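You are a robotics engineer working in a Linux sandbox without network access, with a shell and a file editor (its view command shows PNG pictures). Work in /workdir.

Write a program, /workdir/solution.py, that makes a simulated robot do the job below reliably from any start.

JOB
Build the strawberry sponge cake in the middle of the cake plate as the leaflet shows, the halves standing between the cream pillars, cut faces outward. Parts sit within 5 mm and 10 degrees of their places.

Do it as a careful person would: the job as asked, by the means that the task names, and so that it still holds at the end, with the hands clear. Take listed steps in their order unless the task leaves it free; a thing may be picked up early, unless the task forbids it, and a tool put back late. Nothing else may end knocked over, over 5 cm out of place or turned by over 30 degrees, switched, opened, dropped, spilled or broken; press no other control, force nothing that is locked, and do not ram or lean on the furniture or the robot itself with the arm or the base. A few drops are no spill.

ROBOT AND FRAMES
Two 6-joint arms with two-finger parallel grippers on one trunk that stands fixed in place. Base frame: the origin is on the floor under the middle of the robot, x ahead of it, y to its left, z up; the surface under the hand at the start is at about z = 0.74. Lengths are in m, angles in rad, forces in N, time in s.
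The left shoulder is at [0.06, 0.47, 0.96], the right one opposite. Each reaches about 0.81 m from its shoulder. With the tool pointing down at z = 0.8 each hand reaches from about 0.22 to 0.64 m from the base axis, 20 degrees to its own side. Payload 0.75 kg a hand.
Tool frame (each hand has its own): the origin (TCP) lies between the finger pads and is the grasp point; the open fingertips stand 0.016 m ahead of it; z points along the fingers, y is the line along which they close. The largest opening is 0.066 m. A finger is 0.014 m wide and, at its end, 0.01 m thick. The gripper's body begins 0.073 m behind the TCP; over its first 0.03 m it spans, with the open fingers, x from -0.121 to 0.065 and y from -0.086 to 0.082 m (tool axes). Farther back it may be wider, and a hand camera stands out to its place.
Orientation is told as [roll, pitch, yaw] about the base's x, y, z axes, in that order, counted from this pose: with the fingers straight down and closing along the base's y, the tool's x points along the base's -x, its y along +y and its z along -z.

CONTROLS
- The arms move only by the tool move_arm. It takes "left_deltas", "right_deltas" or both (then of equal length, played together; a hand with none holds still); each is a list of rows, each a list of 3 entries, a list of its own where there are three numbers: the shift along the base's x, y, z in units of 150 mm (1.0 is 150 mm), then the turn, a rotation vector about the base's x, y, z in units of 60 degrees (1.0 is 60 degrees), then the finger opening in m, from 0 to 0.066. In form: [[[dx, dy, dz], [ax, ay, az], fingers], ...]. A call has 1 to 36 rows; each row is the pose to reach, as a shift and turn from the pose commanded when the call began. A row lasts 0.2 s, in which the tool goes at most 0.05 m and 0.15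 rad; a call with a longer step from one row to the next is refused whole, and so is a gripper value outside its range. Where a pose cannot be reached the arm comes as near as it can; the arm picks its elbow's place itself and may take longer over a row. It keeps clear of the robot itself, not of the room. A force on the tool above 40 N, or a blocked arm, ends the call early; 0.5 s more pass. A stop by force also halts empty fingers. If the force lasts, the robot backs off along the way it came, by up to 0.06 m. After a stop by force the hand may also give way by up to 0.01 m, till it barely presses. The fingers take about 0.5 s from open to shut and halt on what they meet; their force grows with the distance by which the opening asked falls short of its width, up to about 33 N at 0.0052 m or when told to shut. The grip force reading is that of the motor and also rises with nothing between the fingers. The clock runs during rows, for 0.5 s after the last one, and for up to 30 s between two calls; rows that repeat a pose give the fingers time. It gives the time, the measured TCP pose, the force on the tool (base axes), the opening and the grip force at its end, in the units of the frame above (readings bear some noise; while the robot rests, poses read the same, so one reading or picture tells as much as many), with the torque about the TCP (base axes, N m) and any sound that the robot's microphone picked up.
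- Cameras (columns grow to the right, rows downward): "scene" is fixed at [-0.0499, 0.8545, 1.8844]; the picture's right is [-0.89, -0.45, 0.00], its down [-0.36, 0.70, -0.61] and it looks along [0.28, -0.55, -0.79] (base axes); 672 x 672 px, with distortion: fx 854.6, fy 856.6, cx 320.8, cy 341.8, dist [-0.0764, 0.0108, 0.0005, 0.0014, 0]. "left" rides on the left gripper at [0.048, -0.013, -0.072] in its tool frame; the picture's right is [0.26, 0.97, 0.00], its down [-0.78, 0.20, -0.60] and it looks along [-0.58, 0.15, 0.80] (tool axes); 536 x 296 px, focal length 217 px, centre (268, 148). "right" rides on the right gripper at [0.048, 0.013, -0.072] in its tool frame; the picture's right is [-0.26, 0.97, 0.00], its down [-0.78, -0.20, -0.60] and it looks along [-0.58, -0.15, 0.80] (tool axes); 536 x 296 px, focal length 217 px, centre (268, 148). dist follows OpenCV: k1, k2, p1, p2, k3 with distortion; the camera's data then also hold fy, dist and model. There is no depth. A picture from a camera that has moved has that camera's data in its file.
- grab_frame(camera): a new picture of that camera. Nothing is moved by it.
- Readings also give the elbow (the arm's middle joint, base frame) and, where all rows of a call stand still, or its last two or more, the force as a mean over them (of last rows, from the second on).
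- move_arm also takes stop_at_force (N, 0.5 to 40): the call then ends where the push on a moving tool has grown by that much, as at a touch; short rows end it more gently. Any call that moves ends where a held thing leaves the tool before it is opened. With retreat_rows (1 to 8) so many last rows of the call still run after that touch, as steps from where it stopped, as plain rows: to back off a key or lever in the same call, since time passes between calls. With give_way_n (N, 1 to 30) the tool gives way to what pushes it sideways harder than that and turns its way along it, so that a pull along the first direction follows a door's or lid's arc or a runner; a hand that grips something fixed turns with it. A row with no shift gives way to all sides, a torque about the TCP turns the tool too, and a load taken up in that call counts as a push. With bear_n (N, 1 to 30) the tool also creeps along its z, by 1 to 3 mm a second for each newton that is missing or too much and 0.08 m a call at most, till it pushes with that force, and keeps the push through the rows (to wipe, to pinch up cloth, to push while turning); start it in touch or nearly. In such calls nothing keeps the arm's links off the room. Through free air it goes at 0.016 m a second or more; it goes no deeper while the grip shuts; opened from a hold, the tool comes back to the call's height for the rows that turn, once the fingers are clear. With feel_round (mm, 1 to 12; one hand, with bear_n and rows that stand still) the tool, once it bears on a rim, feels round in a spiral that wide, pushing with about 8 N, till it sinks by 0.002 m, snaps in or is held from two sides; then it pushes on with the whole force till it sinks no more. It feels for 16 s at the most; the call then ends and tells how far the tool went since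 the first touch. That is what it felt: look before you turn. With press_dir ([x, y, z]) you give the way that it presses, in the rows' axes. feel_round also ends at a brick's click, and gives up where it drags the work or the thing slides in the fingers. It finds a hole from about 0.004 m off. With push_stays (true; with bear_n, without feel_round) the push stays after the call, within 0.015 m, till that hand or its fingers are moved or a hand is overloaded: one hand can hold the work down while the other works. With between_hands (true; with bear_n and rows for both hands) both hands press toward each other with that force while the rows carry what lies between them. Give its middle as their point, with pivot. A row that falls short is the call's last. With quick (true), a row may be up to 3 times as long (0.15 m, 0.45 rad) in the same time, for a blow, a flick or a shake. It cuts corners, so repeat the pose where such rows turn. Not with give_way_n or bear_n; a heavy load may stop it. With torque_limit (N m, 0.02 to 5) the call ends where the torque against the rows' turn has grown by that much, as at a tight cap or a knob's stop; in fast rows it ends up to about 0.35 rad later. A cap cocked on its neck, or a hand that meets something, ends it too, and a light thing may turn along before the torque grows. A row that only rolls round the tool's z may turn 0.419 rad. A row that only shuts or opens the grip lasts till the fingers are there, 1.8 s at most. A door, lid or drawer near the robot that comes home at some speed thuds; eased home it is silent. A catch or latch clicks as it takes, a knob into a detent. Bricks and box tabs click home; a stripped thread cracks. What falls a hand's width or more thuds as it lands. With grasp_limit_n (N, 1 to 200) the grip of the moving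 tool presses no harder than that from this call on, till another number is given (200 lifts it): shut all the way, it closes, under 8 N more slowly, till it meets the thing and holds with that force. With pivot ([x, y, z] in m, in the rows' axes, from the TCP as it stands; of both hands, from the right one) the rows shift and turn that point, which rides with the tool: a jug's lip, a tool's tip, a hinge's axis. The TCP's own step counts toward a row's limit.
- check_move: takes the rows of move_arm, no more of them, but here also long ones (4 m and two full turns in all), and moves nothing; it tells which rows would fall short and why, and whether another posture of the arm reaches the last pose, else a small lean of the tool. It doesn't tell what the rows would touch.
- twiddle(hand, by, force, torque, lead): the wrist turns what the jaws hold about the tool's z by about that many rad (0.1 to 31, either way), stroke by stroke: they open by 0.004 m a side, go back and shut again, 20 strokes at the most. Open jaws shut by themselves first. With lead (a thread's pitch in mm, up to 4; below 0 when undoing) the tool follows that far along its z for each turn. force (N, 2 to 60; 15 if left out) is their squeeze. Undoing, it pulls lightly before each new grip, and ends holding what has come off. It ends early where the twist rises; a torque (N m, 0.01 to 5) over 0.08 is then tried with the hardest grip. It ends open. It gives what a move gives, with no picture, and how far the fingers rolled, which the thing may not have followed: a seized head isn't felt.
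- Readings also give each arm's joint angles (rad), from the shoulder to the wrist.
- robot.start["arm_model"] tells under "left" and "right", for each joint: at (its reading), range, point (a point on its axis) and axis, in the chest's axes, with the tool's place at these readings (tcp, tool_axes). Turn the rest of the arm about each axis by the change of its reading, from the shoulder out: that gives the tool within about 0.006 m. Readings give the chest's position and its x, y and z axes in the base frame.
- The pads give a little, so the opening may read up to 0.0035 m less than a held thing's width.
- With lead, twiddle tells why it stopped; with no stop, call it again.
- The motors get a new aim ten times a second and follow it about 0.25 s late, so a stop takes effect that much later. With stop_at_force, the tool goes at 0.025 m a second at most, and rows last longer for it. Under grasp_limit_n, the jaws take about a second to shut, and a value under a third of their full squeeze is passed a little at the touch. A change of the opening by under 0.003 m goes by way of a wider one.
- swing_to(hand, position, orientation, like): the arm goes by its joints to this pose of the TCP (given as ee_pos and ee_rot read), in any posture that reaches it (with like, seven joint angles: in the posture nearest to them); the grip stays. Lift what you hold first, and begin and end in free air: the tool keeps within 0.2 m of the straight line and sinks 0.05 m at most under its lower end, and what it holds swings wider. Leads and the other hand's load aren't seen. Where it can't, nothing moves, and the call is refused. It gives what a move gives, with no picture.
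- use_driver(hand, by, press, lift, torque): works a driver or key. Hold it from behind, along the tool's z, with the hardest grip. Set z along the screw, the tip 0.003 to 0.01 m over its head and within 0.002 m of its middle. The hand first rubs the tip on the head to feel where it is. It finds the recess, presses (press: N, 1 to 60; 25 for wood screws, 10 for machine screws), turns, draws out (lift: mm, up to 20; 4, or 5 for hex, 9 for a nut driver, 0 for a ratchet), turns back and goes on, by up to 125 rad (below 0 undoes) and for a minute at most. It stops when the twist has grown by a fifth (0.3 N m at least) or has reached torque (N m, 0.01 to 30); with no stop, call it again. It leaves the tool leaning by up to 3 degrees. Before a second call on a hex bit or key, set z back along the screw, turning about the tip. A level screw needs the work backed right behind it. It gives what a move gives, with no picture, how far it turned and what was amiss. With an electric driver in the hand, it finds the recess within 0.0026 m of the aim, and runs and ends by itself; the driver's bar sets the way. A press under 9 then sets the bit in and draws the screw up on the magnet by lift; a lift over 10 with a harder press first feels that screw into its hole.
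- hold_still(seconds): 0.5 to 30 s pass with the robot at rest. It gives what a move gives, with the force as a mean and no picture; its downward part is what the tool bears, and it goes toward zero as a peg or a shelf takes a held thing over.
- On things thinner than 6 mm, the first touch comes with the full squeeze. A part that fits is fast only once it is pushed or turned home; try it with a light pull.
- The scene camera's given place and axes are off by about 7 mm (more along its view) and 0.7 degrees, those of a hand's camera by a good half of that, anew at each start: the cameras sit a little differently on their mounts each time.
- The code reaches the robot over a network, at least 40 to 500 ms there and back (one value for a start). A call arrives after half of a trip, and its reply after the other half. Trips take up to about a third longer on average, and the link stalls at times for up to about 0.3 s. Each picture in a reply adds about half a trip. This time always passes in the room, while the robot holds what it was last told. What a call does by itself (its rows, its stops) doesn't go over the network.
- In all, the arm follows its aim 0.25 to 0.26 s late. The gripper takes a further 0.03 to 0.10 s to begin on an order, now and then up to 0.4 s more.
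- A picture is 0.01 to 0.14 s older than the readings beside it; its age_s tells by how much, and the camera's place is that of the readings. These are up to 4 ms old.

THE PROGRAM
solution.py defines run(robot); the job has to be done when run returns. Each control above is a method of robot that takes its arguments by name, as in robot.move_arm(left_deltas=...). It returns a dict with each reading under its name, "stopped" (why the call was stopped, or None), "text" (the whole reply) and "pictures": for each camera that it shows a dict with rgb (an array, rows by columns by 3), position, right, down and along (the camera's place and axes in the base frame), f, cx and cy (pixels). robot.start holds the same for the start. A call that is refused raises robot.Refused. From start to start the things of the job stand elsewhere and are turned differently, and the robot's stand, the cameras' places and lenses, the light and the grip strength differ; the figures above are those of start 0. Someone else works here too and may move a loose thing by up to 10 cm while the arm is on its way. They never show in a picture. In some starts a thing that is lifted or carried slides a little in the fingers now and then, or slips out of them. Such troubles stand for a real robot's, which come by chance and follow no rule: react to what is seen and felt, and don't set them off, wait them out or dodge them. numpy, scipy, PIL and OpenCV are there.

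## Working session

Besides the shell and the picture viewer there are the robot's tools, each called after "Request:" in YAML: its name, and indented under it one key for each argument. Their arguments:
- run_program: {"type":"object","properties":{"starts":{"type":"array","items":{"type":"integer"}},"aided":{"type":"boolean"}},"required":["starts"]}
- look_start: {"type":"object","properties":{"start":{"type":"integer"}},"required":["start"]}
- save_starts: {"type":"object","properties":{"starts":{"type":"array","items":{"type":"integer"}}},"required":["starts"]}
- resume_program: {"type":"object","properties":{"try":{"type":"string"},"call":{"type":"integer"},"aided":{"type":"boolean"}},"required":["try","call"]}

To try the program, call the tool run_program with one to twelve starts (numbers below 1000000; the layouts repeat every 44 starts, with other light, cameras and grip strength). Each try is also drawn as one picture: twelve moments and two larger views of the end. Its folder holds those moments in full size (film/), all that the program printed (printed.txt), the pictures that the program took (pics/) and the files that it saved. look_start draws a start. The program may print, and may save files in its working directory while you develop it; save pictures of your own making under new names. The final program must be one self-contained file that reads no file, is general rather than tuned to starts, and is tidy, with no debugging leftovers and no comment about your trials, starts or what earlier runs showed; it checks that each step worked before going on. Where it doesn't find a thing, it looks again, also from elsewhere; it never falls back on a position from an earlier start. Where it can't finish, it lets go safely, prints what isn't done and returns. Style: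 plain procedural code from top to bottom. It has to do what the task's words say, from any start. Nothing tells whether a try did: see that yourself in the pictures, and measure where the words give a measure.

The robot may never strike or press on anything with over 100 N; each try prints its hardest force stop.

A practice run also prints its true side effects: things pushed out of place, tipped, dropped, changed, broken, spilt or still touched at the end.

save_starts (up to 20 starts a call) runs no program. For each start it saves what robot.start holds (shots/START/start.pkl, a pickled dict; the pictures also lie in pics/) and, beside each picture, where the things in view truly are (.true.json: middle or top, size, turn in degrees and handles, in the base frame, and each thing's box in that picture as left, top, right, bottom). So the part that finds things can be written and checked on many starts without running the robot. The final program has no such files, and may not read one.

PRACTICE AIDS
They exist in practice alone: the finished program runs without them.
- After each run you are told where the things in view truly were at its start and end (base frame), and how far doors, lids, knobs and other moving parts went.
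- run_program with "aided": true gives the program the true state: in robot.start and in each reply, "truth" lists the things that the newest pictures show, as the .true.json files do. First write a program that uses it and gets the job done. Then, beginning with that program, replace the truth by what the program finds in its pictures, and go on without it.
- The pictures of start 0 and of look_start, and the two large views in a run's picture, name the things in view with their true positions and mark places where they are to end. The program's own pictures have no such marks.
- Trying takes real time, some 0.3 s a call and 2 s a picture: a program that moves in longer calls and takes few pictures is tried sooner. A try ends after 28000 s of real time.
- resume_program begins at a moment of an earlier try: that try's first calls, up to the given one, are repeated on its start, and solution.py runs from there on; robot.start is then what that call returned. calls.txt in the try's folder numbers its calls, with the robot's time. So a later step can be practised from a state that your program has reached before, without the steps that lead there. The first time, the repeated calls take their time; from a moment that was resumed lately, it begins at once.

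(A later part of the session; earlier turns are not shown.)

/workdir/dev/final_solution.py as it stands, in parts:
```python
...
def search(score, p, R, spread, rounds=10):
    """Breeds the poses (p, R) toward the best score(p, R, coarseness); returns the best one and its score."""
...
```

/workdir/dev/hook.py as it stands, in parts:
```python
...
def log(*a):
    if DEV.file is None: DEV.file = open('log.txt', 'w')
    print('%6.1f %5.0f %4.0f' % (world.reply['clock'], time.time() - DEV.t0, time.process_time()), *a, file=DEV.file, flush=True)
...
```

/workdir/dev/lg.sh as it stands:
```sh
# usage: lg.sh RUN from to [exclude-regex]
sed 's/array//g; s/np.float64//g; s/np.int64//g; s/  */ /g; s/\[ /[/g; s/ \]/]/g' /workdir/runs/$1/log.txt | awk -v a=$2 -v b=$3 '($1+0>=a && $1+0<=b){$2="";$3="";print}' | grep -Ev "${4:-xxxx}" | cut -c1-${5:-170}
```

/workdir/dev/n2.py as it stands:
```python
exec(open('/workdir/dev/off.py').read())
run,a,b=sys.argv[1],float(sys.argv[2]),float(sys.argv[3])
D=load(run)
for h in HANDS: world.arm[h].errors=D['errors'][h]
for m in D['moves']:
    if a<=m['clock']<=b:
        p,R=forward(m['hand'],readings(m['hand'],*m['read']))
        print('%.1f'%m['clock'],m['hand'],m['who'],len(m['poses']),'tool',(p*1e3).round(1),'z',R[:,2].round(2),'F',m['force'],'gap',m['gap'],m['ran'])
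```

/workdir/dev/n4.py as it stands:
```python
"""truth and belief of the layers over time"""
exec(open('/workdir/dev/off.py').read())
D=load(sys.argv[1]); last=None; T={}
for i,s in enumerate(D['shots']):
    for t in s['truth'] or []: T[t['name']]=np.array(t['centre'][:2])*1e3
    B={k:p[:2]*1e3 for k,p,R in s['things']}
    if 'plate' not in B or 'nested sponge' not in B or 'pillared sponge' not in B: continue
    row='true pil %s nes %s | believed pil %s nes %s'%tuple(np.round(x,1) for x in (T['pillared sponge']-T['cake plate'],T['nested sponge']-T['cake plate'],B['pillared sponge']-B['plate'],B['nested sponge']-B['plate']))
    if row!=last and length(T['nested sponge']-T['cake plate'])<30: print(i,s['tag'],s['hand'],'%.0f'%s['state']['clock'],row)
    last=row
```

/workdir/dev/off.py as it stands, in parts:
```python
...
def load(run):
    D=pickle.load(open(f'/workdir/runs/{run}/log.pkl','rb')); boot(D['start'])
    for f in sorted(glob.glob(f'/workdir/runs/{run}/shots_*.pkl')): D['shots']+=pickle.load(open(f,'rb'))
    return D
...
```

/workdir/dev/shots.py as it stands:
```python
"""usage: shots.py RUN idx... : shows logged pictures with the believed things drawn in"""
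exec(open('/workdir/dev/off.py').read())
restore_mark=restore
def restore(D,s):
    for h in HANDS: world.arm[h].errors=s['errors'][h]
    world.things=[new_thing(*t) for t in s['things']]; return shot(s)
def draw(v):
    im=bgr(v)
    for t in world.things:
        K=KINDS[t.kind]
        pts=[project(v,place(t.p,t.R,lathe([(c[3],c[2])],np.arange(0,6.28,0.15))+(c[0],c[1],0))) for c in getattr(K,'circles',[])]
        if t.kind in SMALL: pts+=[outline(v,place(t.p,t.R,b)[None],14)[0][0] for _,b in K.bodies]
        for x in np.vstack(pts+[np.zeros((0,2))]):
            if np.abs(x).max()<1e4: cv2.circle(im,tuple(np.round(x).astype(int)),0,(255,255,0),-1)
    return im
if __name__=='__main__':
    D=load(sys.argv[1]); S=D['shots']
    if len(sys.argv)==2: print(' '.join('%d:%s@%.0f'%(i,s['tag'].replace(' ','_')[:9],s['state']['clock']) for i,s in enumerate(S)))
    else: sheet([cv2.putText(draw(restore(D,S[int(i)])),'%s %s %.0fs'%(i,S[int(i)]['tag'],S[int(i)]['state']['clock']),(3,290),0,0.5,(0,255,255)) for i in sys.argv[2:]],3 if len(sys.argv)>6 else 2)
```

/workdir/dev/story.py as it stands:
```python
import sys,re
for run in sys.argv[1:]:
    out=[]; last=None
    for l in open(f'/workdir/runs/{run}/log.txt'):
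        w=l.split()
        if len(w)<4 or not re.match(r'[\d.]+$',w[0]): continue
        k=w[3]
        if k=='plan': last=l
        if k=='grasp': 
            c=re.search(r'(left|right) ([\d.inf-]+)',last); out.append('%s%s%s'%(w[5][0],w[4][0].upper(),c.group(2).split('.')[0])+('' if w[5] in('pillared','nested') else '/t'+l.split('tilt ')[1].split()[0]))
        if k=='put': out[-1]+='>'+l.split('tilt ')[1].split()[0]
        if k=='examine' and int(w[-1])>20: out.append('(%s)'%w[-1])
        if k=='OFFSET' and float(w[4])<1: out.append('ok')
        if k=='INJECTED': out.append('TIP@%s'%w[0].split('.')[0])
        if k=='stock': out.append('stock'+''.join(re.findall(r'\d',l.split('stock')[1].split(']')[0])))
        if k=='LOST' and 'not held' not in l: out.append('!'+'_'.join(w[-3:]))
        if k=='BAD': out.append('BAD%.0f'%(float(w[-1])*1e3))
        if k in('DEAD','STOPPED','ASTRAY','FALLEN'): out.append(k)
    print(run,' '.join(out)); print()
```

```bash
cd /workdir; grep -n "rose" runs/026_start189/log.txt | head -20 | cut -c1-190; t=$(grep "round the rose" runs/026_start189/log.txt | head -1 | awk '{print int($1)}'); sh dev/lg.sh 026_start189 $((t-40)) $((t+110)) "xxxx" 200; python3 dev/n2.py 026_start189 $((t-12)) $((t+75))
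```

```text
334:1206.2  1679  144 MARK rose call 682
335:1206.2  1680  145 plan rose right 2.6 [ 359.7 -147.8  757.5] [458.1  47.4 843.5] None
339:1220.2  1696  147 plan rose right 2.6 [ 359.7 -147.8  757.5] [457.8  46.7 843.5] None
341:1228.4  1706  148 examine right rose 0.55 [-0.7 -0.2 -0.3] tilt 87
342:1228.4  1707  149 plan rose right 2.8 [ 358.6 -147.3  758. ] [457.8  46.7 843.5] None
344:1238.3  1719  149 grasp right rose miss [  0.6  -1.9 -57.8] tilt 38 h 51 [0.7 0.2 5.4] [  0.6  -1.9 -29.8]
345:1239.9  1721  149 LOST the fingers cannot get round the rose
346:1239.9  1722  150 plan rose right 2.9 [ 358.9 -147.5  758. ] [457.8  46.7 843.5] None
348:1246.2  1732  151 examine right rose 0.44 [-0.7 -0.6  3.5] tilt 87
349:1246.2  1733  152 plan rose right 2.5 [ 358.5 -148.9  761.2] [457.8  46.7 843.5] None
351:1261.3  1752  152 grasp right rose miss [1.6 1.7 1.8] tilt 31 h 50 [-0.5  0.3 -2.1] [ 0.8 -1.3  0.8]
355:1266.3  1759  153 LOST the rose is not held as it should be
372:1519.4  2133  164 DEAD END a rose cannot be found
385:1533.8  2156  164 MARK rose call 883
402:1777.9  2547  176 DEAD END a rose cannot be found
415:1791.9  2564  177 MARK rose call 1049
432:2037.2  2882  190 DEAD END a rose cannot be found
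1199.0   put miss [0.2 0.5 -5.3] gap 20.3 20.2 tilt 12 [-1. -1. -0.1] [-0.5 1.1 -3.4] [0.7 0.2 5.4]
1206.2   examine left pick 0.55 [-0.2 -0.7 -0.8] tilt 0
1206.2   OFFSET 0.11
1206.2   MARK rose call 682
1206.2   plan rose right 2.6 [359.7 -147.8 757.5] [458.1 47.4 843.5] None
1220.2   counts [59 54 3 4 32 34]
1220.2   band 0.124
1220.2   sight right [('pla', ([-0.1, 0.2]), (-0.0)), ('pil', ([-0.6, -1.2]), (-119.5)), ('nes', ([-0.2, -0.7]), (0.6))]
1220.2   plan rose right 2.6 [359.7 -147.8 757.5] [457.8 46.7 843.5] None
1228.4   toppled 0.36 0.55
1228.4   examine right rose 0.55 [-0.7 -0.2 -0.3] tilt 87
1228.4   plan rose right 2.8 [358.6 -147.3 758.] [457.8 46.7 843.5] None
1237.1   confirm 0.51 [0.3 -0.2 0.] 0.0
1238.3   grasp right rose miss [0.6 -1.9 -57.8] tilt 38 h 51 [0.7 0.2 5.4] [0.6 -1.9 -29.8]
1239.9   LOST the fingers cannot get round the rose
1239.9   plan rose right 2.9 [358.9 -147.5 758.] [457.8 46.7 843.5] None
1246.2   toppled 0.44 0.50
1246.2   examine right rose 0.44 [-0.7 -0.6 3.5] tilt 87
1246.2   plan rose right 2.5 [358.5 -148.9 761.2] [457.8 46.7 843.5] None
1256.6   confirm 0.18 [-0.7 -0.1 0.] 0.0
1261.3   grasp right rose miss [1.6 1.7 1.8] tilt 31 h 50 [-0.5 0.3 -2.1] [0.8 -1.3 0.8]
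1263.5   STOPPED stopped in row 6 (right hand): the held thing left the tool; the commanded pose is now the measured one
1266.3   ASTRAY [-3.3 -5.4 -10.8] [1.2 -0.7 0.2]
1266.3   BAD GRIP 0.0207
1266.3   LOST the rose is not held as it should be
1334.8   counts [62 64 5 6 25 34]
1334.8   band 0.109
1334.8   sight left [('pla', ([0.2, -0.1]), (-0.0)), ('pil', ([-0. , 0.4]), (-119.5)), ('nes', ([0.5, 0.9]), (0.7))]
1334.8   stock [0, 0, 0, 1]
1228.4 right travel<look 7 tool [ 356.4 -182.5  822.7] z [-0.01 -0.01 -1.  ] F [9.9, 9.4, -4.7] gap 0.0656 True
1231.4 right pick_up<carry 2 tool [ 356.2 -182.1  822.7] z [-0.01 -0.   -1.  ] F [8.6, 9.4, -4.1] gap 0.0584 True
1237.1 right travel<pick_up 24 tool [ 312.8 -167.7  824.6] z [ 0.6   0.09 -0.79] F [-0.2, -2.4, 2.8] gap 0.0584 True
1238.3 right glide<lower 5 tool [ 312.8 -167.8  824.2] z [ 0.6   0.09 -0.79] F [-0.8, -1.5, 2.4] gap 0.0584 True
1239.9 right glide<pick_up 5 tool [ 315.1 -167.4  856.5] z [ 0.61  0.1  -0.79] F [-0.1, -0.1, -8.0] gap 0.0584 True
1242.0 right examine<measure 2 tool [ 315.2 -167.   857. ] z [ 0.6   0.1  -0.79] F [1.4, 0.4, -7.2] gap 0.0661 True
1243.9 right travel<look 5 tool [ 291.5 -182.4  828. ] z [ 0.48  0.18 -0.86] F [-0.4, 1.2, 3.1] gap 0.0661 True
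1246.2 right travel<look 7 tool [ 311.1 -128.   831.6] z [ 0.01  0.01 -1.  ] F [-7.2, -8.3, 1.3] gap 0.0661 True
1249.8 right pick_up<carry 2 tool [ 310.6 -128.   831.3] z [-0.    0.01 -1.  ] F [-6.1, -6.7, -0.1] gap 0.0579 True
1256.6 right travel<pick_up 27 tool [ 312.3 -168.7  813.8] z [ 0.51 -0.   -0.86] F [0.7, 1.9, 3.7] gap 0.0579 True
1258.2 right glide<lower 4 tool [ 313.2 -170.   800.6] z [ 0.5   0.   -0.86] F [0.2, 1.7, 4.3] gap 0.0579 True
1259.7 right glide<lower 4 tool [ 311.9 -168.5  781.6] z [ 0.51  0.   -0.86] F [0.9, 2.3, 4.4] gap 0.0579 True
1261.3 right glide<lower 5 tool [ 311.1 -171.4  768.6] z [ 0.51  0.   -0.86] F [-1.8, -4.3, 3.0] gap 0.0579 True
1263.5 right pick_up<carry 2 tool [ 311.6 -171.7  768.5] z [ 0.51  0.   -0.86] F [-2.0, -1.0, 5.0] gap 0.0406 True
1268.1 right travel<lay_aside 5 tool [ 370.  -101.2  800.9] z [ 0.5  -0.   -0.86] F [-3.9, -8.8, 2.5] gap 0.0 True
1269.7 right glide<lay_aside 5 tool [ 370.4 -101.8  765.2] z [ 0.5  -0.   -0.87] F [-2.2, -2.7, 4.7] gap 0.0 True
1271.2 right let_go<empty_hands 2 tool [ 373.8 -107.   766.6] z [ 0.5  -0.02 -0.86] F [-5.9, -7.8, 13.4] gap 0.0568 True
1273.6 right glide<let_go 9 tool [ 372.  -110.   841.7] z [ 0.5  -0.03 -0.87] F [1.8, 1.7, -7.3] gap 0.0584 True
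1274.9 right overview<search_table 2 tool [ 372.1 -110.2  842.1] z [ 0.5  -0.03 -0.87] F [0.5, -0.1, -7.1] gap 0.066 True
1279.3 right travel<overview 19 tool [ 517.  -322.3 1017.9] z [-0.02 -0.33 -0.94] F [-15.3, -7.4, -5.4] gap 0.066 True
1281.8 right travel<overview 8 tool [ 329.7 -362.  1020.5] z [ 0.05 -0.16 -0.99] F [8.8, 4.4, 4.3] gap 0.066 True
1284.8 right travel<overview 11 tool [ 442.9  -97.8 1008.8] z [ 0.21 -0.27 -0.94] F [-14.0, -16.2, -6.7] gap 0.066 True
1287.5 right travel<overview 9 tool [ 251.8    0.9 1016.5] z [-0.   -0.01 -1.  ] F [9.7, 21.6, 4.7] gap 0.066 True
1290.3 right travel<overview 10 tool [ 250.3 -238.1 1020.4] z [ 0.    0.01 -1.  ] F [6.4, 7.7, 2.7] gap 0.066 True
1293.8 right travel<overview 13 tool [ 390.3 -562.2 1017.8] z [-0.01 -0.   -1.  ] F [-8.2, 1.6, -3.8] gap 0.066 True
1296.0 right travel<overview 7 tool [ 521.2 -478.8 1019.9] z [ 0.  0. -1.] F [-14.0, 1.1, -4.6] gap 0.066 True
1299.3 right travel<overview 12 tool [ 458.3 -160.4 1021.8] z [ 0.07  0.16 -0.98] F [-8.2, -5.5, -1.6] gap 0.066 True
1303.2 right travel<use 15 tool [ 263.1 -500.  1031.1] z [ 0.01 -0.   -1.  ] F [8.4, -1.2, 3.7] gap 0.066 True
1304.6 left overview<search_table 2 tool [ 257.3  498.2 1034.3] z [ 0.01  0.01 -1.  ] F [-2.1, 0.5, -2.1] gap 0.0658 True
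1307.7 left travel<overview 12 tool [ 521.2  320.2 1019. ] z [ 0.29  0.16 -0.94] F [-11.6, 4.8, -3.7] gap 0.0658 True
1310.1 left travel<overview 8 tool [ 328.8  357.4 1020.9] z [ 0.18  0.01 -0.98] F [8.6, -4.0, 3.7] gap 0.0658 True
1313.4 left travel<overview 12 tool [ 461.1   82.8 1019.7] z [ 0.33 -0.07 -0.94] F [-12.3, 14.9, -6.3] gap 0.0658 True
```

```bash
cd /workdir; cat src/15_kinds.py; python3 dev/n4.py 026_start226
```

```text
# ---------------------------------------------------------------- the parts

def lathe(profile, angles=np.arange(16) * np.pi / 8):
    """Points on a body of revolution; the profile lists radius and height."""
    return np.vstack([radius * outward(angles) + height * UP for radius, height in profile])


def six(radius, *rest):
    return [(*(radius * outward(k * SIXTH))[:2], *rest) for k in range(6)]


def holds(width, opening, heights, headings, tilts, x=0.0, cost=0.0):
    """Ways to hold a part: the tool's pose in the part's frame, the jaws' gaps, and a cost for a high grip."""
    return [Record(p=np.array([x, 0, height]) - PINCH * R[:, 2], R=R, width=width, opening=opening, cost=cost + 0.4 * rank)
            for rank, height in enumerate(heights) for heading in headings
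            for R in attitude(np.radians(heading), np.radians(tilts))]


BERRY_PROFILE = [(0.0094, 0.0), (0.012, 0.002), (0.0134, 0.005), (0.014, 0.01), (0.0126, 0.016), (0.0103, 0.022),
                 (0.0071, 0.027), (0.0039, 0.0305), (0.002, 0.032)]
PILLAR = lathe([(0.0115, 0.03), (0.0115, 0.058), (0.007, 0.064)])
BAND = [(0, 0, 0.001, 0.0791, "red", "foot"), (0, 0, 0.0215, 0.0791, "red", "top")]
DISC = [("", lathe([(0.08, 0), (0.08, 0.03)]))]
STEEP = np.arange(-60, 61, 7.5)
ANY_TILT = np.r_[-150:-74:15, -67.5, STEEP, 67.5, 75:151:15]
FROM_BEHIND = np.r_[30:68:7.5, 90, 105]

# Each part has its origin at its foot and z along its axis; the cut face of a half looks along x.
# posts: x, y, top and radius of cylinders that cover it.  circles: x, y, z, radius, colour and style of its markings.
# bodies: colour and hull.  spins: how many turns about its axis leave it alike.  lies: its tilts when it lies flat.
# sure: the score at which a match in a picture counts.  sunk: how deep its stem goes into a hole.
KINDS = {
    "pedestal": Record(posts=np.array([(0, 0, PEDESTAL - TRAY_FLOOR, 0.05)])),
    "holder": Record(posts=np.array([(0, 0, PEDESTAL - TRAY_FLOOR, 0.013)])),
    "hand": Record(
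        posts=np.array([(x, y, z, 0.045) for x, y in ((-0.1, 0), (0.03, 0), (0, -0.06), (0, 0.06)) for z in (-0.07, -0.15)]
                       + [(0, 0, 0, 0.045), (0, 0, -0.26, 0.07)])),
    "plate": Record(
        posts=np.array([(0, 0, 0.01, 0.11)]),
        circles=[(0, 0, 0.01, 0.0869, "dark", "line"), (0, 0, 0.01, 0.1037, "dark", "line")]),
    "pillared sponge": Record(
        posts=np.array([(0, 0, 0.03, 0.08), (0, 0, 0.0604, 0.0255)] + six(0.064, 0.064, 0.0115)),
        circles=BAND + [(0, 0, 0.0604, 0.0072, "dark", "hole")], bodies=DISC, count=1, spins=6, sunk=0.0,
        holds=holds(0.0516, WIDEST, [0.05, 0.055], range(0, 60, 15), STEEP)),
    "nested sponge": Record(
        posts=np.array([(0, 0, 0.03, 0.08), (0, 0, 0.046, 0.02)] + six(0.056, 0.035, 0.0205)),
        circles=BAND + six(0.056, 0.0323, 0.0178, "red", "rope"), bodies=DISC, count=1, spins=6, sunk=0.0,
        holds=holds(0.0395, 0.056, [0.042], range(0, 60, 15), STEEP)),
    "half": Record(
        posts=np.array([(-0.007, 0, 0.032, 0.008), (-0.005, 0.008, 0.022, 0.007), (-0.005, -0.008, 0.022, 0.007)]),
        bodies=[("red", lathe(BERRY_PROFILE, np.linspace(0.5, 1.5, 9) * np.pi) * (1.1, 1, 1))], count=6, spins=1,
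        lies=[1.57, -1.88], sure=0.4, sunk=0.0,
        holds=holds(0.014, 0.029, [0.013, 0.017, 0.021], (90, -90), STEEP, -0.0075)
        + holds(0.026, 0.039, [0.013, 0.017], (0, 180), ANY_TILT, -0.005)
        + [hold for heading, sign in ((0, 1), (180, -1)) for side, x in ((1, -0.0105), (-1, -0.002))
           for hold in holds(0.026, 0.039, [0.013], [heading], sign * side * FROM_BEHIND, x, 1)]),
    "berry": Record(
        posts=np.array([(0, 0, 0.02, 0.014), (0, 0, 0.032, 0.009)]),
        bodies=[("red", lathe(BERRY_PROFILE))], count=6, spins=24, lies=[1.75, 1.95], sure=0.4, sunk=0.0,
        holds=holds(0.027, 0.042, [0.015, 0.019], [0], ANY_TILT)),
    "pick": Record(
        posts=np.array([(0, 0, z, 0.006) for z in (0.005, 0.02, 0.035, 0.05)] + [(0, 0, 0.082, 0.0105)]),
        bodies=[("green", lathe([(0.0105, 0.069), (0.0105, 0.082)])),
                ("green", lathe([(0.004, 0.0), (0.00525, 0.008), (0.00525, 0.069)]))], count=1, spins=24, lies=[1.49],
        sure=0.15, sunk=0.069,
        holds=holds(0.0203, 0.036, [0.08], [0], ANY_TILT)),
    "rose": Record(
        posts=np.array([(0, 0, z, 0.003) for z in (0.002, 0.01, 0.018, 0.026)] + six(0.009, 0.038, 0.011)
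                       + six(0.013, 0.055, 0.011)),
        bodies=[("red", lathe([(0.017, 0.0362), (0.0212, 0.0415), (0.0238, 0.0506), (0.011, 0.058)])),
                ("green", lathe([(0.0005, 0.001), (0.002, 0.004), (0.002, 0.03)]))], count=1, spins=24, lies=[1.12, 1.52],
        sure=0.25, sunk=0.031,
        holds=holds(0.04, 0.058, [0.046], [0], ANY_TILT)),
}
SMALL = ("half", "berry", "pick", "rose")
TWINS = {"half": "berry", "berry": "half"}


def new_thing(kind, p, R=np.eye(3)):
    """A thing or a place; slack is the share of the allowed error beyond which a part is placed over again."""
    return Record(kind=kind, p=np.array(p, float), R=R, seen_by=None, seen_at=p, looks=0, fetches=0, fallen=False,
                  slack=0.45 if kind in SMALL else 0.25)


def forget(thing):
    world.things = [other for other in world.things if other is not thing]


def known(kind):
    return [thing for thing in world.things if thing.kind == kind]


def sponges():
    return known("pillared sponge") + known("nested sponge")


def hull(kind):
    return np.vstack([points for _, points in KINDS[kind].bodies])


def middle(kind):
    """The middle of a part's main body, in its own frame."""
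    points = KINDS[kind].bodies[0][1]
    return (points.min(0) + points.max(0)) / 2


def upright(thing):
    return thing.R[2, 2] > 0.98


def toppled(thing):
    return thing.R[2, 2] < 0.9


def centre(thing):
    return thing.p + thing.R @ middle(thing.kind)
121 after nested sponge right 830 true pil [ 2. -1.] nes [2. 0.] | believed pil [ 2.2 -0.9] nes [ 1.1 -0.4]
123 after nested sponge right 835 true pil [ 2. -1.] nes [2. 0.] | believed pil [ 2.2 -0.9] nes [1.8 0.3]
125 berry right 843 true pil [ 2. -1.] nes [2. 0.] | believed pil [ 2.2 -0.9] nes [1.9 0.3]
157 pick left 1082 true pil [ 2. -1.] nes [2. 0.] | believed pil [ 2.2 -0.9] nes [ 1.9 -0.4]
159 pick left 1088 true pil [ 2. -1.] nes [2. 0.] | believed pil [ 2.2 -0.9] nes [2.6 0.6]
183 pick left 1208 true pil [ 2. -1.] nes [2. 0.] | believed pil [ 2.2 -0.9] nes [ 1.6 -0.2]
185 pick left 1216 true pil [ 2. -1.] nes [2. 0.] | believed pil [ 2.2 -0.9] nes [2.1 0.2]
209 pick left 1354 true pil [ 2. -1.] nes [2. 0.] | believed pil [ 2.2 -0.9] nes [ 1.4 -0.2]
211 pick left 1360 true pil [ 2. -1.] nes [2. 0.] | believed pil [ 2.2 -0.9] nes [1.9 0.1]
217 after pick left 1412 true pil [ 2. -1.] nes [ 5. -1.] | believed pil [ 2.2 -0.9] nes [1.9 0.1]
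221 rose right 1438 true pil [ 2. -1.] nes [ 5. -1.] | believed pil [ 2.2 -0.9] nes [ 4.9 -0.3]
229 after rose right 1489 true pil [ 2. -1.] nes [ 5. -1.] | believed pil [ 2.2 -0.9] nes [ 4.6 -1.1]
```

```bash
cd /workdir; cat > dev/n12.py <<'EOF'
exec(open('/workdir/dev/off.py').read())
D=load(sys.argv[1]); name=sys.argv[2]; last=None
for i,s in enumerate(D['shots']):
    for t in s['truth'] or []:
        if name in t['name']:
            row=str(np.round(t['centre'],3))+' %.0f '%t['yaw']+str(t.get('size'))+str({k:v for k,v in t.items() if k not in('name','centre','yaw','size','box')})
            if row!=last: print(i,'%.0f'%s['state']['clock'],s['hand'],s['tag'],row[:200])
            last=row
EOF
python3 dev/n12.py 026_start189 rose; python3 dev/n12.py 025_start189 rose; python3 dev/story.py 025_start189 | fold -w 200; grep "stock \[" runs/026_start189/log.txt | head -1 | cut -c1-250; python3 dev/shots.py 026_start189 | tail -150 | head -22; ls runs/026_start189 runs/026_start189/film | head -60
```

```text
025_start189 stock0000 pL0>8 ok hL0/t0>0 ok hL0/t0>0 ok hL0/t0>0 ok hL1/t8>8 ok pL-5>8 ok hL2/t8>8 ok hL5/t38>38 hL0/t0>0 ok nR1>30 ok bR1/t22>23 ok bR1/t38>38 ok bR1/t15>15 ok bR2/t45>45 ok bR1/t15>1
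5 ok bR1/t37>38 ok pL1/t15>15 ok (87) rR2/t42 !round_the_rose (89) rR3/t32>55 !into_its_place stock0000 (176) rR6/t34>63 (79) rR1/t42>47 ok

 111.5   248   29 stock [0, 0, 0, 0] 0.29381073515754796 0.689810735157548 [('pla', array([459.,  47., 740.])), ('nes', array([ 580., -298.,  774.])), ('pil', array([583., 313., 774.])), ('ros', array([ 360., -148.,  758.]))]
0:@7 1:@10 2:@13 3:@16 4:@18 5:@22 6:@24 7:@27 8:@35 9:@38 10:@41 11:@44 12:@47 13:@50 14:@52 15:@56 16:@61 17:@65 18:@68 19:@72 20:@75 21:@79 22:@82 23:@90 24:@94 25:@97 26:@100 27:@104 28:@109 29:@112 30:pillared_@139 31:pillared_@142 32:pillared_@147 33:pillared_@150 34:pillared_@154 35:pillared_@171 36:pillared_@174 37:pillared_@179 38:pillared_@182 39:pillared_@187 40:after_pil@218 41:after_pil@221 42:half@228 43:half@230 44:half@240 45:after_hal@265 46:after_hal@267 47:half@274 48:half@277 49:half@284 50:after_hal@308 51:after_hal@310 52:half@316 53:half@319 54:half@327 55:after_hal@351 56:after_hal@354 57:half@359 58:half@363 59:half@367 60:after_hal@391 61:after_hal@395 62:half@402 63:half@404 64:half@412 65:half@414 66:pillared_@425 67:after_pil@446 68:after_pil@449 69:half@456 70:half@459 71:half@465 72:after_hal@490 73:after_hal@492 74:half@511 75:half@513 76:half@522 77:after_hal@544 78:after_hal@547 79:half@555 80:after_hal@582 81:after_hal@584 82:after_hal@589 83:after_hal@592 84:after_hal@595 85:after_hal@600 86:after_hal@601 87:after_hal@604 88:after_hal@606 89:after_hal@609 90:after_hal@611 91:after_hal@614 92:nested_sp@624 93:nested_sp@627 94:nested_sp@632 95:nested_sp@634 96:nested_sp@638 97:after_nes@676 98:after_nes@678 99:nested_sp@689 100:nested_sp@692 101:nested_sp@697 102:nested_sp@713 103:nested_sp@716 104:nested_sp@720 105:nested_sp@723 106:nested_sp@733 107:nested_sp@736 108:nested_sp@740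 109:after_nes@770 110:after_nes@773 111:after_nes@777 112:after_nes@780 113:after_nes@783 114:after_nes@786 115:after_nes@788 116:after_nes@791 117:after_nes@794 118:after_nes@797 119:after_nes@800 120:after_nes@802 121:after_nes@804 122:after_nes@810 123:after_nes@816 124:after_nes@823 125:after_nes@830 126:after_nes@835 127:nested_sp@840 128:after_nes@863 129:after_nes@866 130:after_nes@868 131:after_nes@872 132:berry@877 133:berry@879 134:berry@886 135:after_ber@909 136:after_ber@910 137:berry@916 138:berry@918 139:berry@925 140:after_ber@950 141:after_ber@957 142:berry@964 143:berry@966 144:berry@971 145:after_ber@994 146:after_ber@996 147:berry@1003 148:berry@1006 149:berry@1014 150:after_ber@1038 151:after_ber@1040 152:berry@1048 153:berry@1051 154:berry@1056 155:after_ber@1080 156:after_ber@1085 157:berry@1091 158:berry@1094 159:berry@1102 160:after_ber@1127 161:after_ber@1129 162:after_ber@1137 163:after_ber@1140 164:pick@1150 165:pick@1154 166:pick@1157 167:pick@1159 168:pick@1166 169:pick_held@1178 170:pick_held@1182 171:pick_held@1186 172:after_pic@1204 173:after_pic@1206 174:rose@1217 175:rose@1220 176:rose@1226 177:rose@1228 178:rose@1237 179:rose@1244 180:rose@1246 181:rose@1257 182:rose@1279 183:rose@1282 184:rose@1285 185:rose@1288 186:rose@1290 187:rose@1294 188:rose@1296 189:rose@1299 190:rose@1308 191:rose@1310 192:rose@1313 193:rose@1316 194:rose@1319 195:rose@1322 196:rose@1325 197:rose@1328 198:rose@1331 199:rose@1335 200:rose@1341 201:rose@1343 202:rose@1346 203:rose@1349 204:rose@1352 205:rose@1355 206:rose@1358 207:rose@1361 208:rose@1369 209:rose@1372 210:rose@1375 211:rose@1378 212:rose@1381 213:rose@1384 214:rose@1386 215:rose@1390 216:rose@1393 217:rose@1396 218:rose@1402 219:rose@1405 220:rose@1408 221:rose@1410 222:rose@1413 223:rose@1417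 224:rose@1419 225:rose@1422 226:rose@1430 227:rose@1433 228:rose@1436 229:rose@1439 230:rose@1442 231:rose@1445 232:rose@1447 233:rose@1450 234:rose@1453 235:rose@1458 236:rose@1464 237:rose@1466 238:rose@1470 239:rose@1472 240:rose@1475 241:rose@1478 242:rose@1481 243:rose@1484 244:rose@1493 245:rose@1496 246:rose@1499 247:rose@1502 248:rose@1504 249:rose@1508 250:rose@1510 251:rose@1513 252:rose@1516 253:rose@1519 254:rose@1530 255:rose@1534 256:rose@1539 257:rose@1541 258:rose@1544 259:rose@1547 260:rose@1550 261:rose@1553 262:rose@1556 263:rose@1559 264:rose@1567 265:rose@1569 266:rose@1573 267:rose@1575 268:rose@1578 269:rose@1582 270:rose@1584 271:rose@1587 272:rose@1590 273:rose@1593 274:rose@1599 275:rose@1602 276:rose@1605 277:rose@1608 278:rose@1611 279:rose@1614 280:rose@1616 281:rose@1620 282:rose@1628 283:rose@1631 284:rose@1634 285:rose@1637 286:rose@1640 287:rose@1643 288:rose@1645 289:rose@1648 290:rose@1651 291:rose@1655 292:rose@1661 293:rose@1664 294:rose@1667 295:rose@1670 296:rose@1673 297:rose@1676 298:rose@1678 299:rose@1682 300:rose@1690 301:rose@1692 302:rose@1695 303:rose@1698 304:rose@1701 305:rose@1704 306:rose@1707 307:rose@1710 308:rose@1713 309:rose@1716 310:rose@1723 311:rose@1726 312:rose@1729 313:rose@1731 314:rose@1734 315:rose@1738 316:rose@1740 317:rose@1743 318:rose@1752 319:rose@1754 320:rose@1757 321:rose@1760 322:rose@1763 323:rose@1766 324:rose@1768 325:rose@1772 326:rose@1774 327:rose@1778 328:rose@1788 329:rose@1792 330:rose@1796 331:rose@1799 332:rose@1802 333:rose@1805 334:rose@1808 335:rose@1811 336:rose@1813 337:rose@1817 338:rose@1826 339:rose@1828 340:rose@1831 341:rose@1834 342:rose@1837 343:rose@1840 344:rose@1842 345:rose@1846 346:rose@1849 347:rose@1852 348:rose@1859 349:rose@1861 350:rose@1864 351:rose@1867 352:rose@1870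 353:rose@1873 354:rose@1876 355:rose@1879 356:rose@1887 357:rose@1889 358:rose@1892 359:rose@1895 360:rose@1898 361:rose@1902 362:rose@1904 363:rose@1907 364:rose@1910 365:rose@1914 366:rose@1920 367:rose@1923 368:rose@1926 369:rose@1929 370:rose@1932 371:rose@1935 372:rose@1937 373:rose@1940 374:rose@1948 375:rose@1951 376:rose@1954 377:rose@1957 378:rose@1960 379:rose@1963 380:rose@1965 381:rose@1968 382:rose@1972 383:rose@1975 384:rose@1982 385:rose@1984 386:rose@1988 387:rose@1990 388:rose@1993 389:rose@1996 390:rose@1999 391:rose@2002 392:rose@2010 393:rose@2013 394:rose@2016 395:rose@2019 396:rose@2022 397:rose@2025 398:rose@2028 399:rose@2031 400:rose@2034 401:rose@2037
runs/026_start189:
calls.txt
film
film.png
log.pkl
log.txt
mark_1044.pkl
mark_1049.pkl
mark_123.pkl
mark_313.pkl
mark_334.pkl
mark_438.pkl
mark_471.pkl
mark_496.pkl
mark_647.pkl
mark_67.pkl
mark_682.pkl
mark_878.pkl
mark_883.pkl
pics
printed.txt
shots_00.pkl
shots_01.pkl
shots_02.pkl
shots_03.pkl
shots_04.pkl
shots_05.pkl
solution.py

runs/026_start189/film:
00_0s.png
01_50s.png
02_104s.png
03_195s.png
04_306s.png
05_471s.png
06_740s.png
07_916s.png
08_1129s.png
09_1393s.png
10_1716s.png
11_2043s.png
```

```bash
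cd /workdir; python3 dev/shots.py 026_start189 177 178 180 181 184 185 186 193 192 >/dev/null
```

```text
(no output)
```

View /workdir/view/a.png

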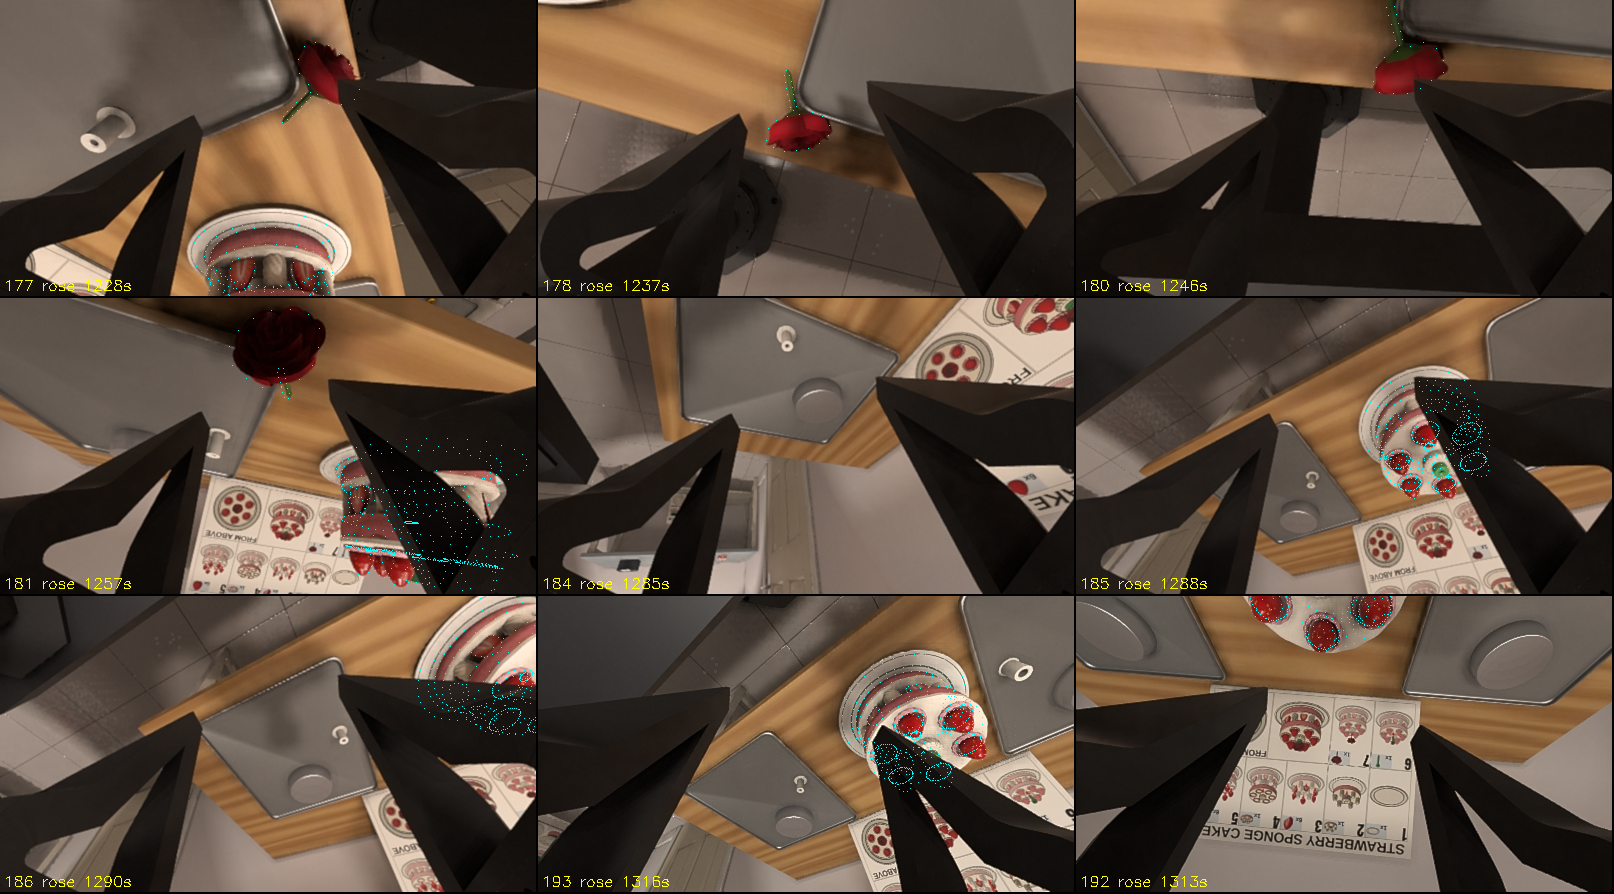

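```bash
cd /workdir; grep -H "in place" runs/02[2-6]_*/log.txt | grep half | awk -F: '{print $1, $2}' | sed 's#runs/##; s#/log.txt##' | python3 -c "
import sys,re,collections
R=collections.OrderedDict()
for l in sys.stdin:
    run=l.split()[0]; m=re.search(r\"'half', \[(.*?)\]\",l); v=[float(x) for x in re.findall(r'[0-9.]+',m.group(1))]
    s=re.search(r\"'pillared sponge', \['(.*?)'\",l).group(1)
    R.setdefault(run,[]).append('%.2f/%s'%(max(v),s))
for k,v in R.items(): print(k,' '.join(v))
"; grep -c "force on the tool" runs/02[3-6]_*/log.txt | grep -v ":0"
```

```text
runs/025_start147/log.txt:1
runs/025_start201/log.txt:1
runs/026_start208/log.txt:1
runs/026_start235/log.txt:1
runs/026_start246/log.txt:24Traceback (most recent call last):
  File "<string>", line 5, in <module>
    run=l.split()[0]; m=re.search(r"'half', \[(.*?)\]",l); v=[float(x) for x in re.findall(r'[0-9.]+',m.group(1))]
                                                                                                      ^^^^^^^
AttributeError: 'NoneType' object has no attribute 'group'
```

```bash
cd /workdir; sh dev/lg.sh 026_start226 1075 1500 "counts|band|toppled|other" 210; cat src/55_look.py
```

```text
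1085.2   sight left [('pla', ([-0.1, 0.2]), (0.0)), ('pil', ([-0.2, 1.4]), (180.0)), ('nes', ([0.6, 1.2]), (-1.1))]
1085.2   plan pick left 2.2 [511. 154.5 746.] [488. -57. 791.] None
1090.6   examine left pick 0.54 [-0.1 -0.1 -0.1] tilt 0
1090.6   plan pick left 2.2 [510.8 154.4 745.9] [488. -57. 791.] None
1098.1   confirm 0.44 [0. 0. 0.] 0.0
1102.3   grasp left pick miss [2.5 -1.4 4.3] tilt 38 h 86 [-0.4 0.5 -0.3] [-0.8 -1.5 -1.4]
1125.0   stem 0.26 was 0.12 3 head [-1.5 -0.7 0.8] turn [-2. -1.7 0.5] tip [3.5 -2.5 0.3]
1125.0   LOST the pick does not go into its place
1193.7   sight right [('pla', ([0.2, -0.]), (0.0)), ('pil', ([-0.3, -0.6]), (-180.0)), ('nes', ([-0.7, -0.8]), (-0.4))]
1193.7   stock [0, 0, 0, 0]
1193.7   plan pick left 5.8 [487.1 265.4 749.8] [487.3 -57.8 791.] None
1210.7   sight left [('pla', ([-0.2, -0.1]), (0.0)), ('pil', ([-1.2, -0.2]), (-180.0)), ('nes', ([0.2, 0.3]), (-0.4))]
1210.7   plan pick left 5.8 [487.1 265.4 749.8] [487.5 -57.4 791.] None
1217.7   examine left pick 0.46 [-0.4 1.7 0.7] tilt 85
1217.7   plan pick left 4.8 [487.9 267.2 748.9] [487.5 -57.4 791.] None
1230.4   confirm 0.37 [0.1 0.2 0.] 0.0
1234.9   grasp left pick miss [-0.1 0.4 1.] tilt 18 h 83 [-0.9 -1.7 -0.7] [0.5 0.7 -0.6]
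1267.1   stem 0.31 was 0.29 3 head [0.1 0. -1.2] turn [-4. 0.6 0.9] tip [-0.2 -1. 0.6]
1267.1   LOST the pick does not go into its place
1342.1   sight right [('pla', ([0.3, 0.1]), (0.0)), ('pil', ([-0.2, -0.3]), (-180.0)), ('nes', ([-0.4, -0.4]), (-0.2))]
1342.1   stock [0, 0, 0, 0]
1342.1   plan pick left 2.4 [460. 303.2 749.9] [487.1 -57.8 791.] None
1357.2   sight left [('pla', ([-0.3, -0.]), (0.0)), ('pil', ([-1.5, -0.6]), (180.0)), ('nes', ([0.2, 0.3]), (-0.6))]
1357.2   plan pick left 2.4 [460. 303.2 749.9] [487.4 -57.6 791.] None
1362.5   examine left pick 0.47 [1. 0.2 -1.8] tilt 85
1362.5   plan pick left 3.2 [461.4 303.6 748.9] [487.4 -57.6 791.] None
1373.9   confirm 0.33 [0.1 0.1 0.] 0.0
1378.4   grasp left pick miss [0.3 -0.6 1.4] tilt 33 h 85 [-0.4 0.3 0.1] [-1.6 1. -2.6]
1400.0   stem 0.27 was 0.21 3 head [2. 1.9 -1.] turn [0.7 1.4 2.5] tip [1.4 -2.3 2.3]
1407.7   put miss [-0.8 -0.8 -0.9] gap 20.3 20.2 tilt 51 [-0.1 -0.7 2.7] [-1. -0.4 -1.6] [-1.4 -0.4 0.]
1417.2   examine left pick 0.45 [3.6 -1.1 -2.8] tilt 0
1417.2   OFFSET 0.35
1417.2   MARK rose call 819
1417.2   plan rose right 1.2 [634. -122.4 741.] [487.4 -57.6 843.5] None
1430.7   sight right [('pla', ([0.2, -0.3]), (0.0)), ('pil', ([-0.6, -0.1]), (180.0)), ('nes', ([3.1, -0.7]), (0.5))]
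1430.7   plan rose right 1.4 [634. -122.4 741.] [490.4 -58.2 843.5] None
1438.5   confirm 0.23 [-0.4 0.2 0.] 0.0
1443.0   grasp right rose miss [-1.1 0.2 -2.] tilt 42 h 53 [0.6 -1.5 -0.2] [0.7 -1.2 0.9]
1465.5   stem 0.22 was 0.16 3 head [1. 0.5 -0.6] turn [1.3 1. -1.] tip [1.6 0.2 1.]
1472.1   put miss [-0.2 -1.2 -4.8] gap 39.3 39.3 tilt 22 [-1.5 0.4 1.3] [-0.2 -0.2 1.7] [0.4 -0.2 -0.5]
1479.9   examine right rose 0.48 [0.5 1.6 0.5] tilt 0
1479.9   OFFSET 0.11
1479.9   MARK berry call 853
1487.2   sight right [('pla', ([-0. , 0.6]), (0.0)), ('pil', ([-1.1, 0.3]), (-180.0)), ('nes', ([-0.3, -0.2]), (-0.6))]
1487.2   review berry right True False
1491.7   examine right berry 0.48 [-0.2 0.1 0.] tilt 0
1491.7   review berry right True False
1498.0   examine right berry 0.29 [-0.5 -1. 0.] tilt 0
1498.0   review berry right True False


# ---------------------------------------------------------------- looking

def viewpoints(hand, target, distance, aims, without):
    """Free hand poses that put the target at one of the aims in the picture, the lines of view, and how hidden it is."""
    shift, axes = world.arm[hand].mount
    heading, tilt, aim = (a.ravel() for a in np.meshgrid(np.arange(-180, 180, 20), np.arange(-30, 61, 15), range(len(aims))))
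    R = attitude(np.radians(heading), np.radians(tilt))
    gaze = unit(np.c_[np.array(aims) * (SIDE[hand], 1), np.ones(len(aims))]) @ axes.T
    line = (R @ gaze[aim, :, None])[..., 0]
    eye = target - distance * line
    p = eye - R @ shift
    good = reachable(hand, p, R) & (line[:, 2] < -0.45) & (p[:, 2] > (TABLE if world.trays else ABOVE_ALL))
    good[good] = hand_room(hand, p[good], R[good]) > 0.025
    spots = target + 0.01 * np.vstack([np.eye(3), -np.eye(3)[:2]])
    hidden = 1 - in_sight(eye[good, None], spots, posts(without)).mean(-1)
    return p[good], R[good], line[good], hidden


def look(hand, target, distance, aims, steepness, without=None, count=2):
    """Takes pictures of the target from different sides, with as little travel as may be."""
    use(hand)
    stretches = np.array([1, 1.3, 1.7, 2.2])
    options = [viewpoints(hand, target, distance * stretch, aims, without) for stretch in stretches]
    p, R, line, hidden = (np.concatenate(column) for column in zip(*options))
    if not len(p):
        raise Unfinished("the %s hand cannot look at %s" % (hand, target.round(2)))
    farther = np.repeat(stretches, [len(option[0]) for option in options])
    views = []
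    for _ in range(count):
        cost = (0.6 * np.abs(inverse(hand, p, R) - joints(hand)).max(-1) + 2.5 * np.abs(line[:, 2] + steepness)
                + 15 * np.maximum(0, -line[:, 2] - steepness - 0.07) + 3 * hidden + 2 * farther + 0.2 * dice.random(len(p)))
        for view in views:
            cost += 10 * np.maximum(0, 0.55 - length(line - unit(target - view.p)))
        travel(hand, p[cost.argmin()], R[cost.argmin()])
        views.append(snap(hand))
    return views


def look_across(hand, target):
    """The other hand's pictures of what a hand holds: one along the line of the jaws, one across that, as near as may be."""
    other, body, views = HANDS[hand == "left"], new_thing("hand", *tool(hand)), []
    world.things.append(body)
    try:
        options = [viewpoints(other, target, distance, CLOSE_AIMS + CAKE_AIMS, body) for distance in (0.19, 0.23, 0.27, 0.32)]
        p, R, line, hidden = (np.concatenate(column) for column in zip(*options))
        level, wanted = unit(line * (1, 1, 0)), body.R[:, 1]
        for weight in (2, 5) if len(p) else ():
            best = np.argmin(8 * length(p - target) - 5 * line[:, 2] + 3 * hidden - weight * (level @ wanted) ** 2
                             + 0.3 * np.abs(inverse(other, p, R) - joints(other)).max(-1))
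            world.arm[other].parked = False
            travel(other, p[best], R[best])
            views.append(snap(other))
            wanted = np.cross(UP, level[best])
        use(hand)
        return views
    finally:
        forget(body)


def look_all_round(hand, target, count):
    """Takes pictures of the target in postures that differ as much as may be."""
    use(hand)
    options = [viewpoints(hand, target, distance, WIDE_AIMS, None) for distance in (0.19, 0.25, 0.31)]
    p, R, _, _ = (np.concatenate(column) for column in zip(*options))
    q = inverse(hand, p, R)
    spread = q * (2, 1, 1, 1, 1, 0.6)
    chosen = [int(np.argmin(length(p - target) + np.abs(q[:, 5])))] if len(p) else []
    while 0 < len(chosen) < count:
        gaps = length(spread[:, None] - spread[chosen]).min(1)
        chosen.append(int(np.argmax(np.where(np.abs(q[:, 5]) < 2.2, gaps, 0))))
    views = []
    for k in sorted(chosen, key=lambda k: q[k, 5]):
        travel(hand, p[k], R[k])
        views.append(snap(hand))
    return views


def overview(hand, askew=0.0):
    """Pictures of this hand's side of the table, from high up; askew turns the hand for a fresh look."""
    use(hand)
    fingers(hand, WIDEST)
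    views = []
    for x, y, heading, tilt in OVERVIEW:
        travel(hand, np.array([x, y * SIDE[hand], 1.02]), attitude(np.radians(heading * SIDE[hand]) + askew, np.radians(tilt)))
        views.append(snap(hand))
    return views
```

```bash
cd /workdir; cat > dev/n13.py <<'EOF'
import sys,re,collections,glob
for f in sorted(glob.glob('/workdir/runs/%s*/log.txt'%sys.argv[1])):
    out=[]; L=open(f).read().split('\n')
    for l in L:
        m=re.search(r"in place .*'half', \[(.*?)\]",l)
        if m:
            v=[float(x) for x in re.findall(r'[0-9.]+',m.group(1))]
            out.append('%.2f'%max(v))
    rej=[L[i+1].split('the ')[1][:4] for i,l in enumerate(L[:-1]) if ' stem ' in l and 'does not go' in L[i+1]]
    ag=sum(' again ' in l for l in L)
    print(f.split('/')[3],' '.join(out),'| rejected',rej,'again',ag)
EOF
python3 dev/n13.py '02[2-6]'; cat dev/mk.sh; ls dev/*wrap* dev/*head* 2>/dev/null; cat dev/wrap.py 2>/dev/null
```

```text
022_start5  | rejected [] again 0
023_start5  | rejected [] again 0
024_start133  | rejected [] again 0
024_start134  | rejected [] again 0
024_start136  | rejected [] again 0
024_start138  | rejected [] again 0
024_start139  | rejected [] again 0
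024_start141  | rejected [] again 0
024_start144  | rejected [] again 0
024_start147  | rejected [] again 0
024_start149  | rejected [] again 0
024_start153  | rejected [] again 0
024_start159  | rejected [] again 0
024_start163  | rejected [] again 0
025_start139 0.64 | rejected [] again 0
025_start141 0.57 | rejected [] again 0
025_start147 0.62 | rejected [] again 9
025_start176 0.57 | rejected [] again 0
025_start184 0.60 | rejected [] again 5
025_start189 0.51 | rejected ['rose'] again 0
025_start190 0.63 | rejected [] again 9
025_start199 0.66 | rejected [] again 8
025_start201 0.60 | rejected [] again 2
025_start204 0.60 | rejected [] again 8
025_start205  | rejected [] again 0
025_start208  | rejected [] again 2
026_start189 0.56 0.70 | rejected [] again 4
026_start205 0.49 | rejected [] again 2
026_start208 0.80 0.77 | rejected [] again 6
026_start221 0.59 | rejected [] again 3
026_start223 0.69 | rejected [] again 0
026_start226 0.59 | rejected ['pick', 'pick'] again 1
026_start230 0.40 | rejected [] again 0
026_start232 0.37 | rejected [] again 2
026_start235 0.62 | rejected [] again 3
026_start238 0.49 | rejected [] again 1
026_start242 0.51 | rejected [] again 2
026_start246 0.83 1.00 1.36 1.04 1.02 1.18 1.32 2.03 2.61 1.01 | rejected [] again 38
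# usage: mk.sh [test file that replaces run]
cd /workdir; cat src/*.py $1 dev/hook.py dev/wrap.py > solution.py; python3 -m pyflakes solution.py 2>/dev/null | grep -v redefinition; python3 -c "compile(open('solution.py').read(),'s','exec')"
dev/wrap.py
_run = run
def run(robot):
    try: _run(Spy(robot))
    except RuntimeError as e: log('TIME LIMIT'); print(e)
    except Exception: log(traceback.format_exc()); print(traceback.format_exc())
    finally:
        log('END', [(t.kind, (t.p * 1e3).round(1), round(np.degrees(bearing(t.R[:, 0])))) for t in world.things if t.kind not in ('pedestal', 'holder')]); dump()
```

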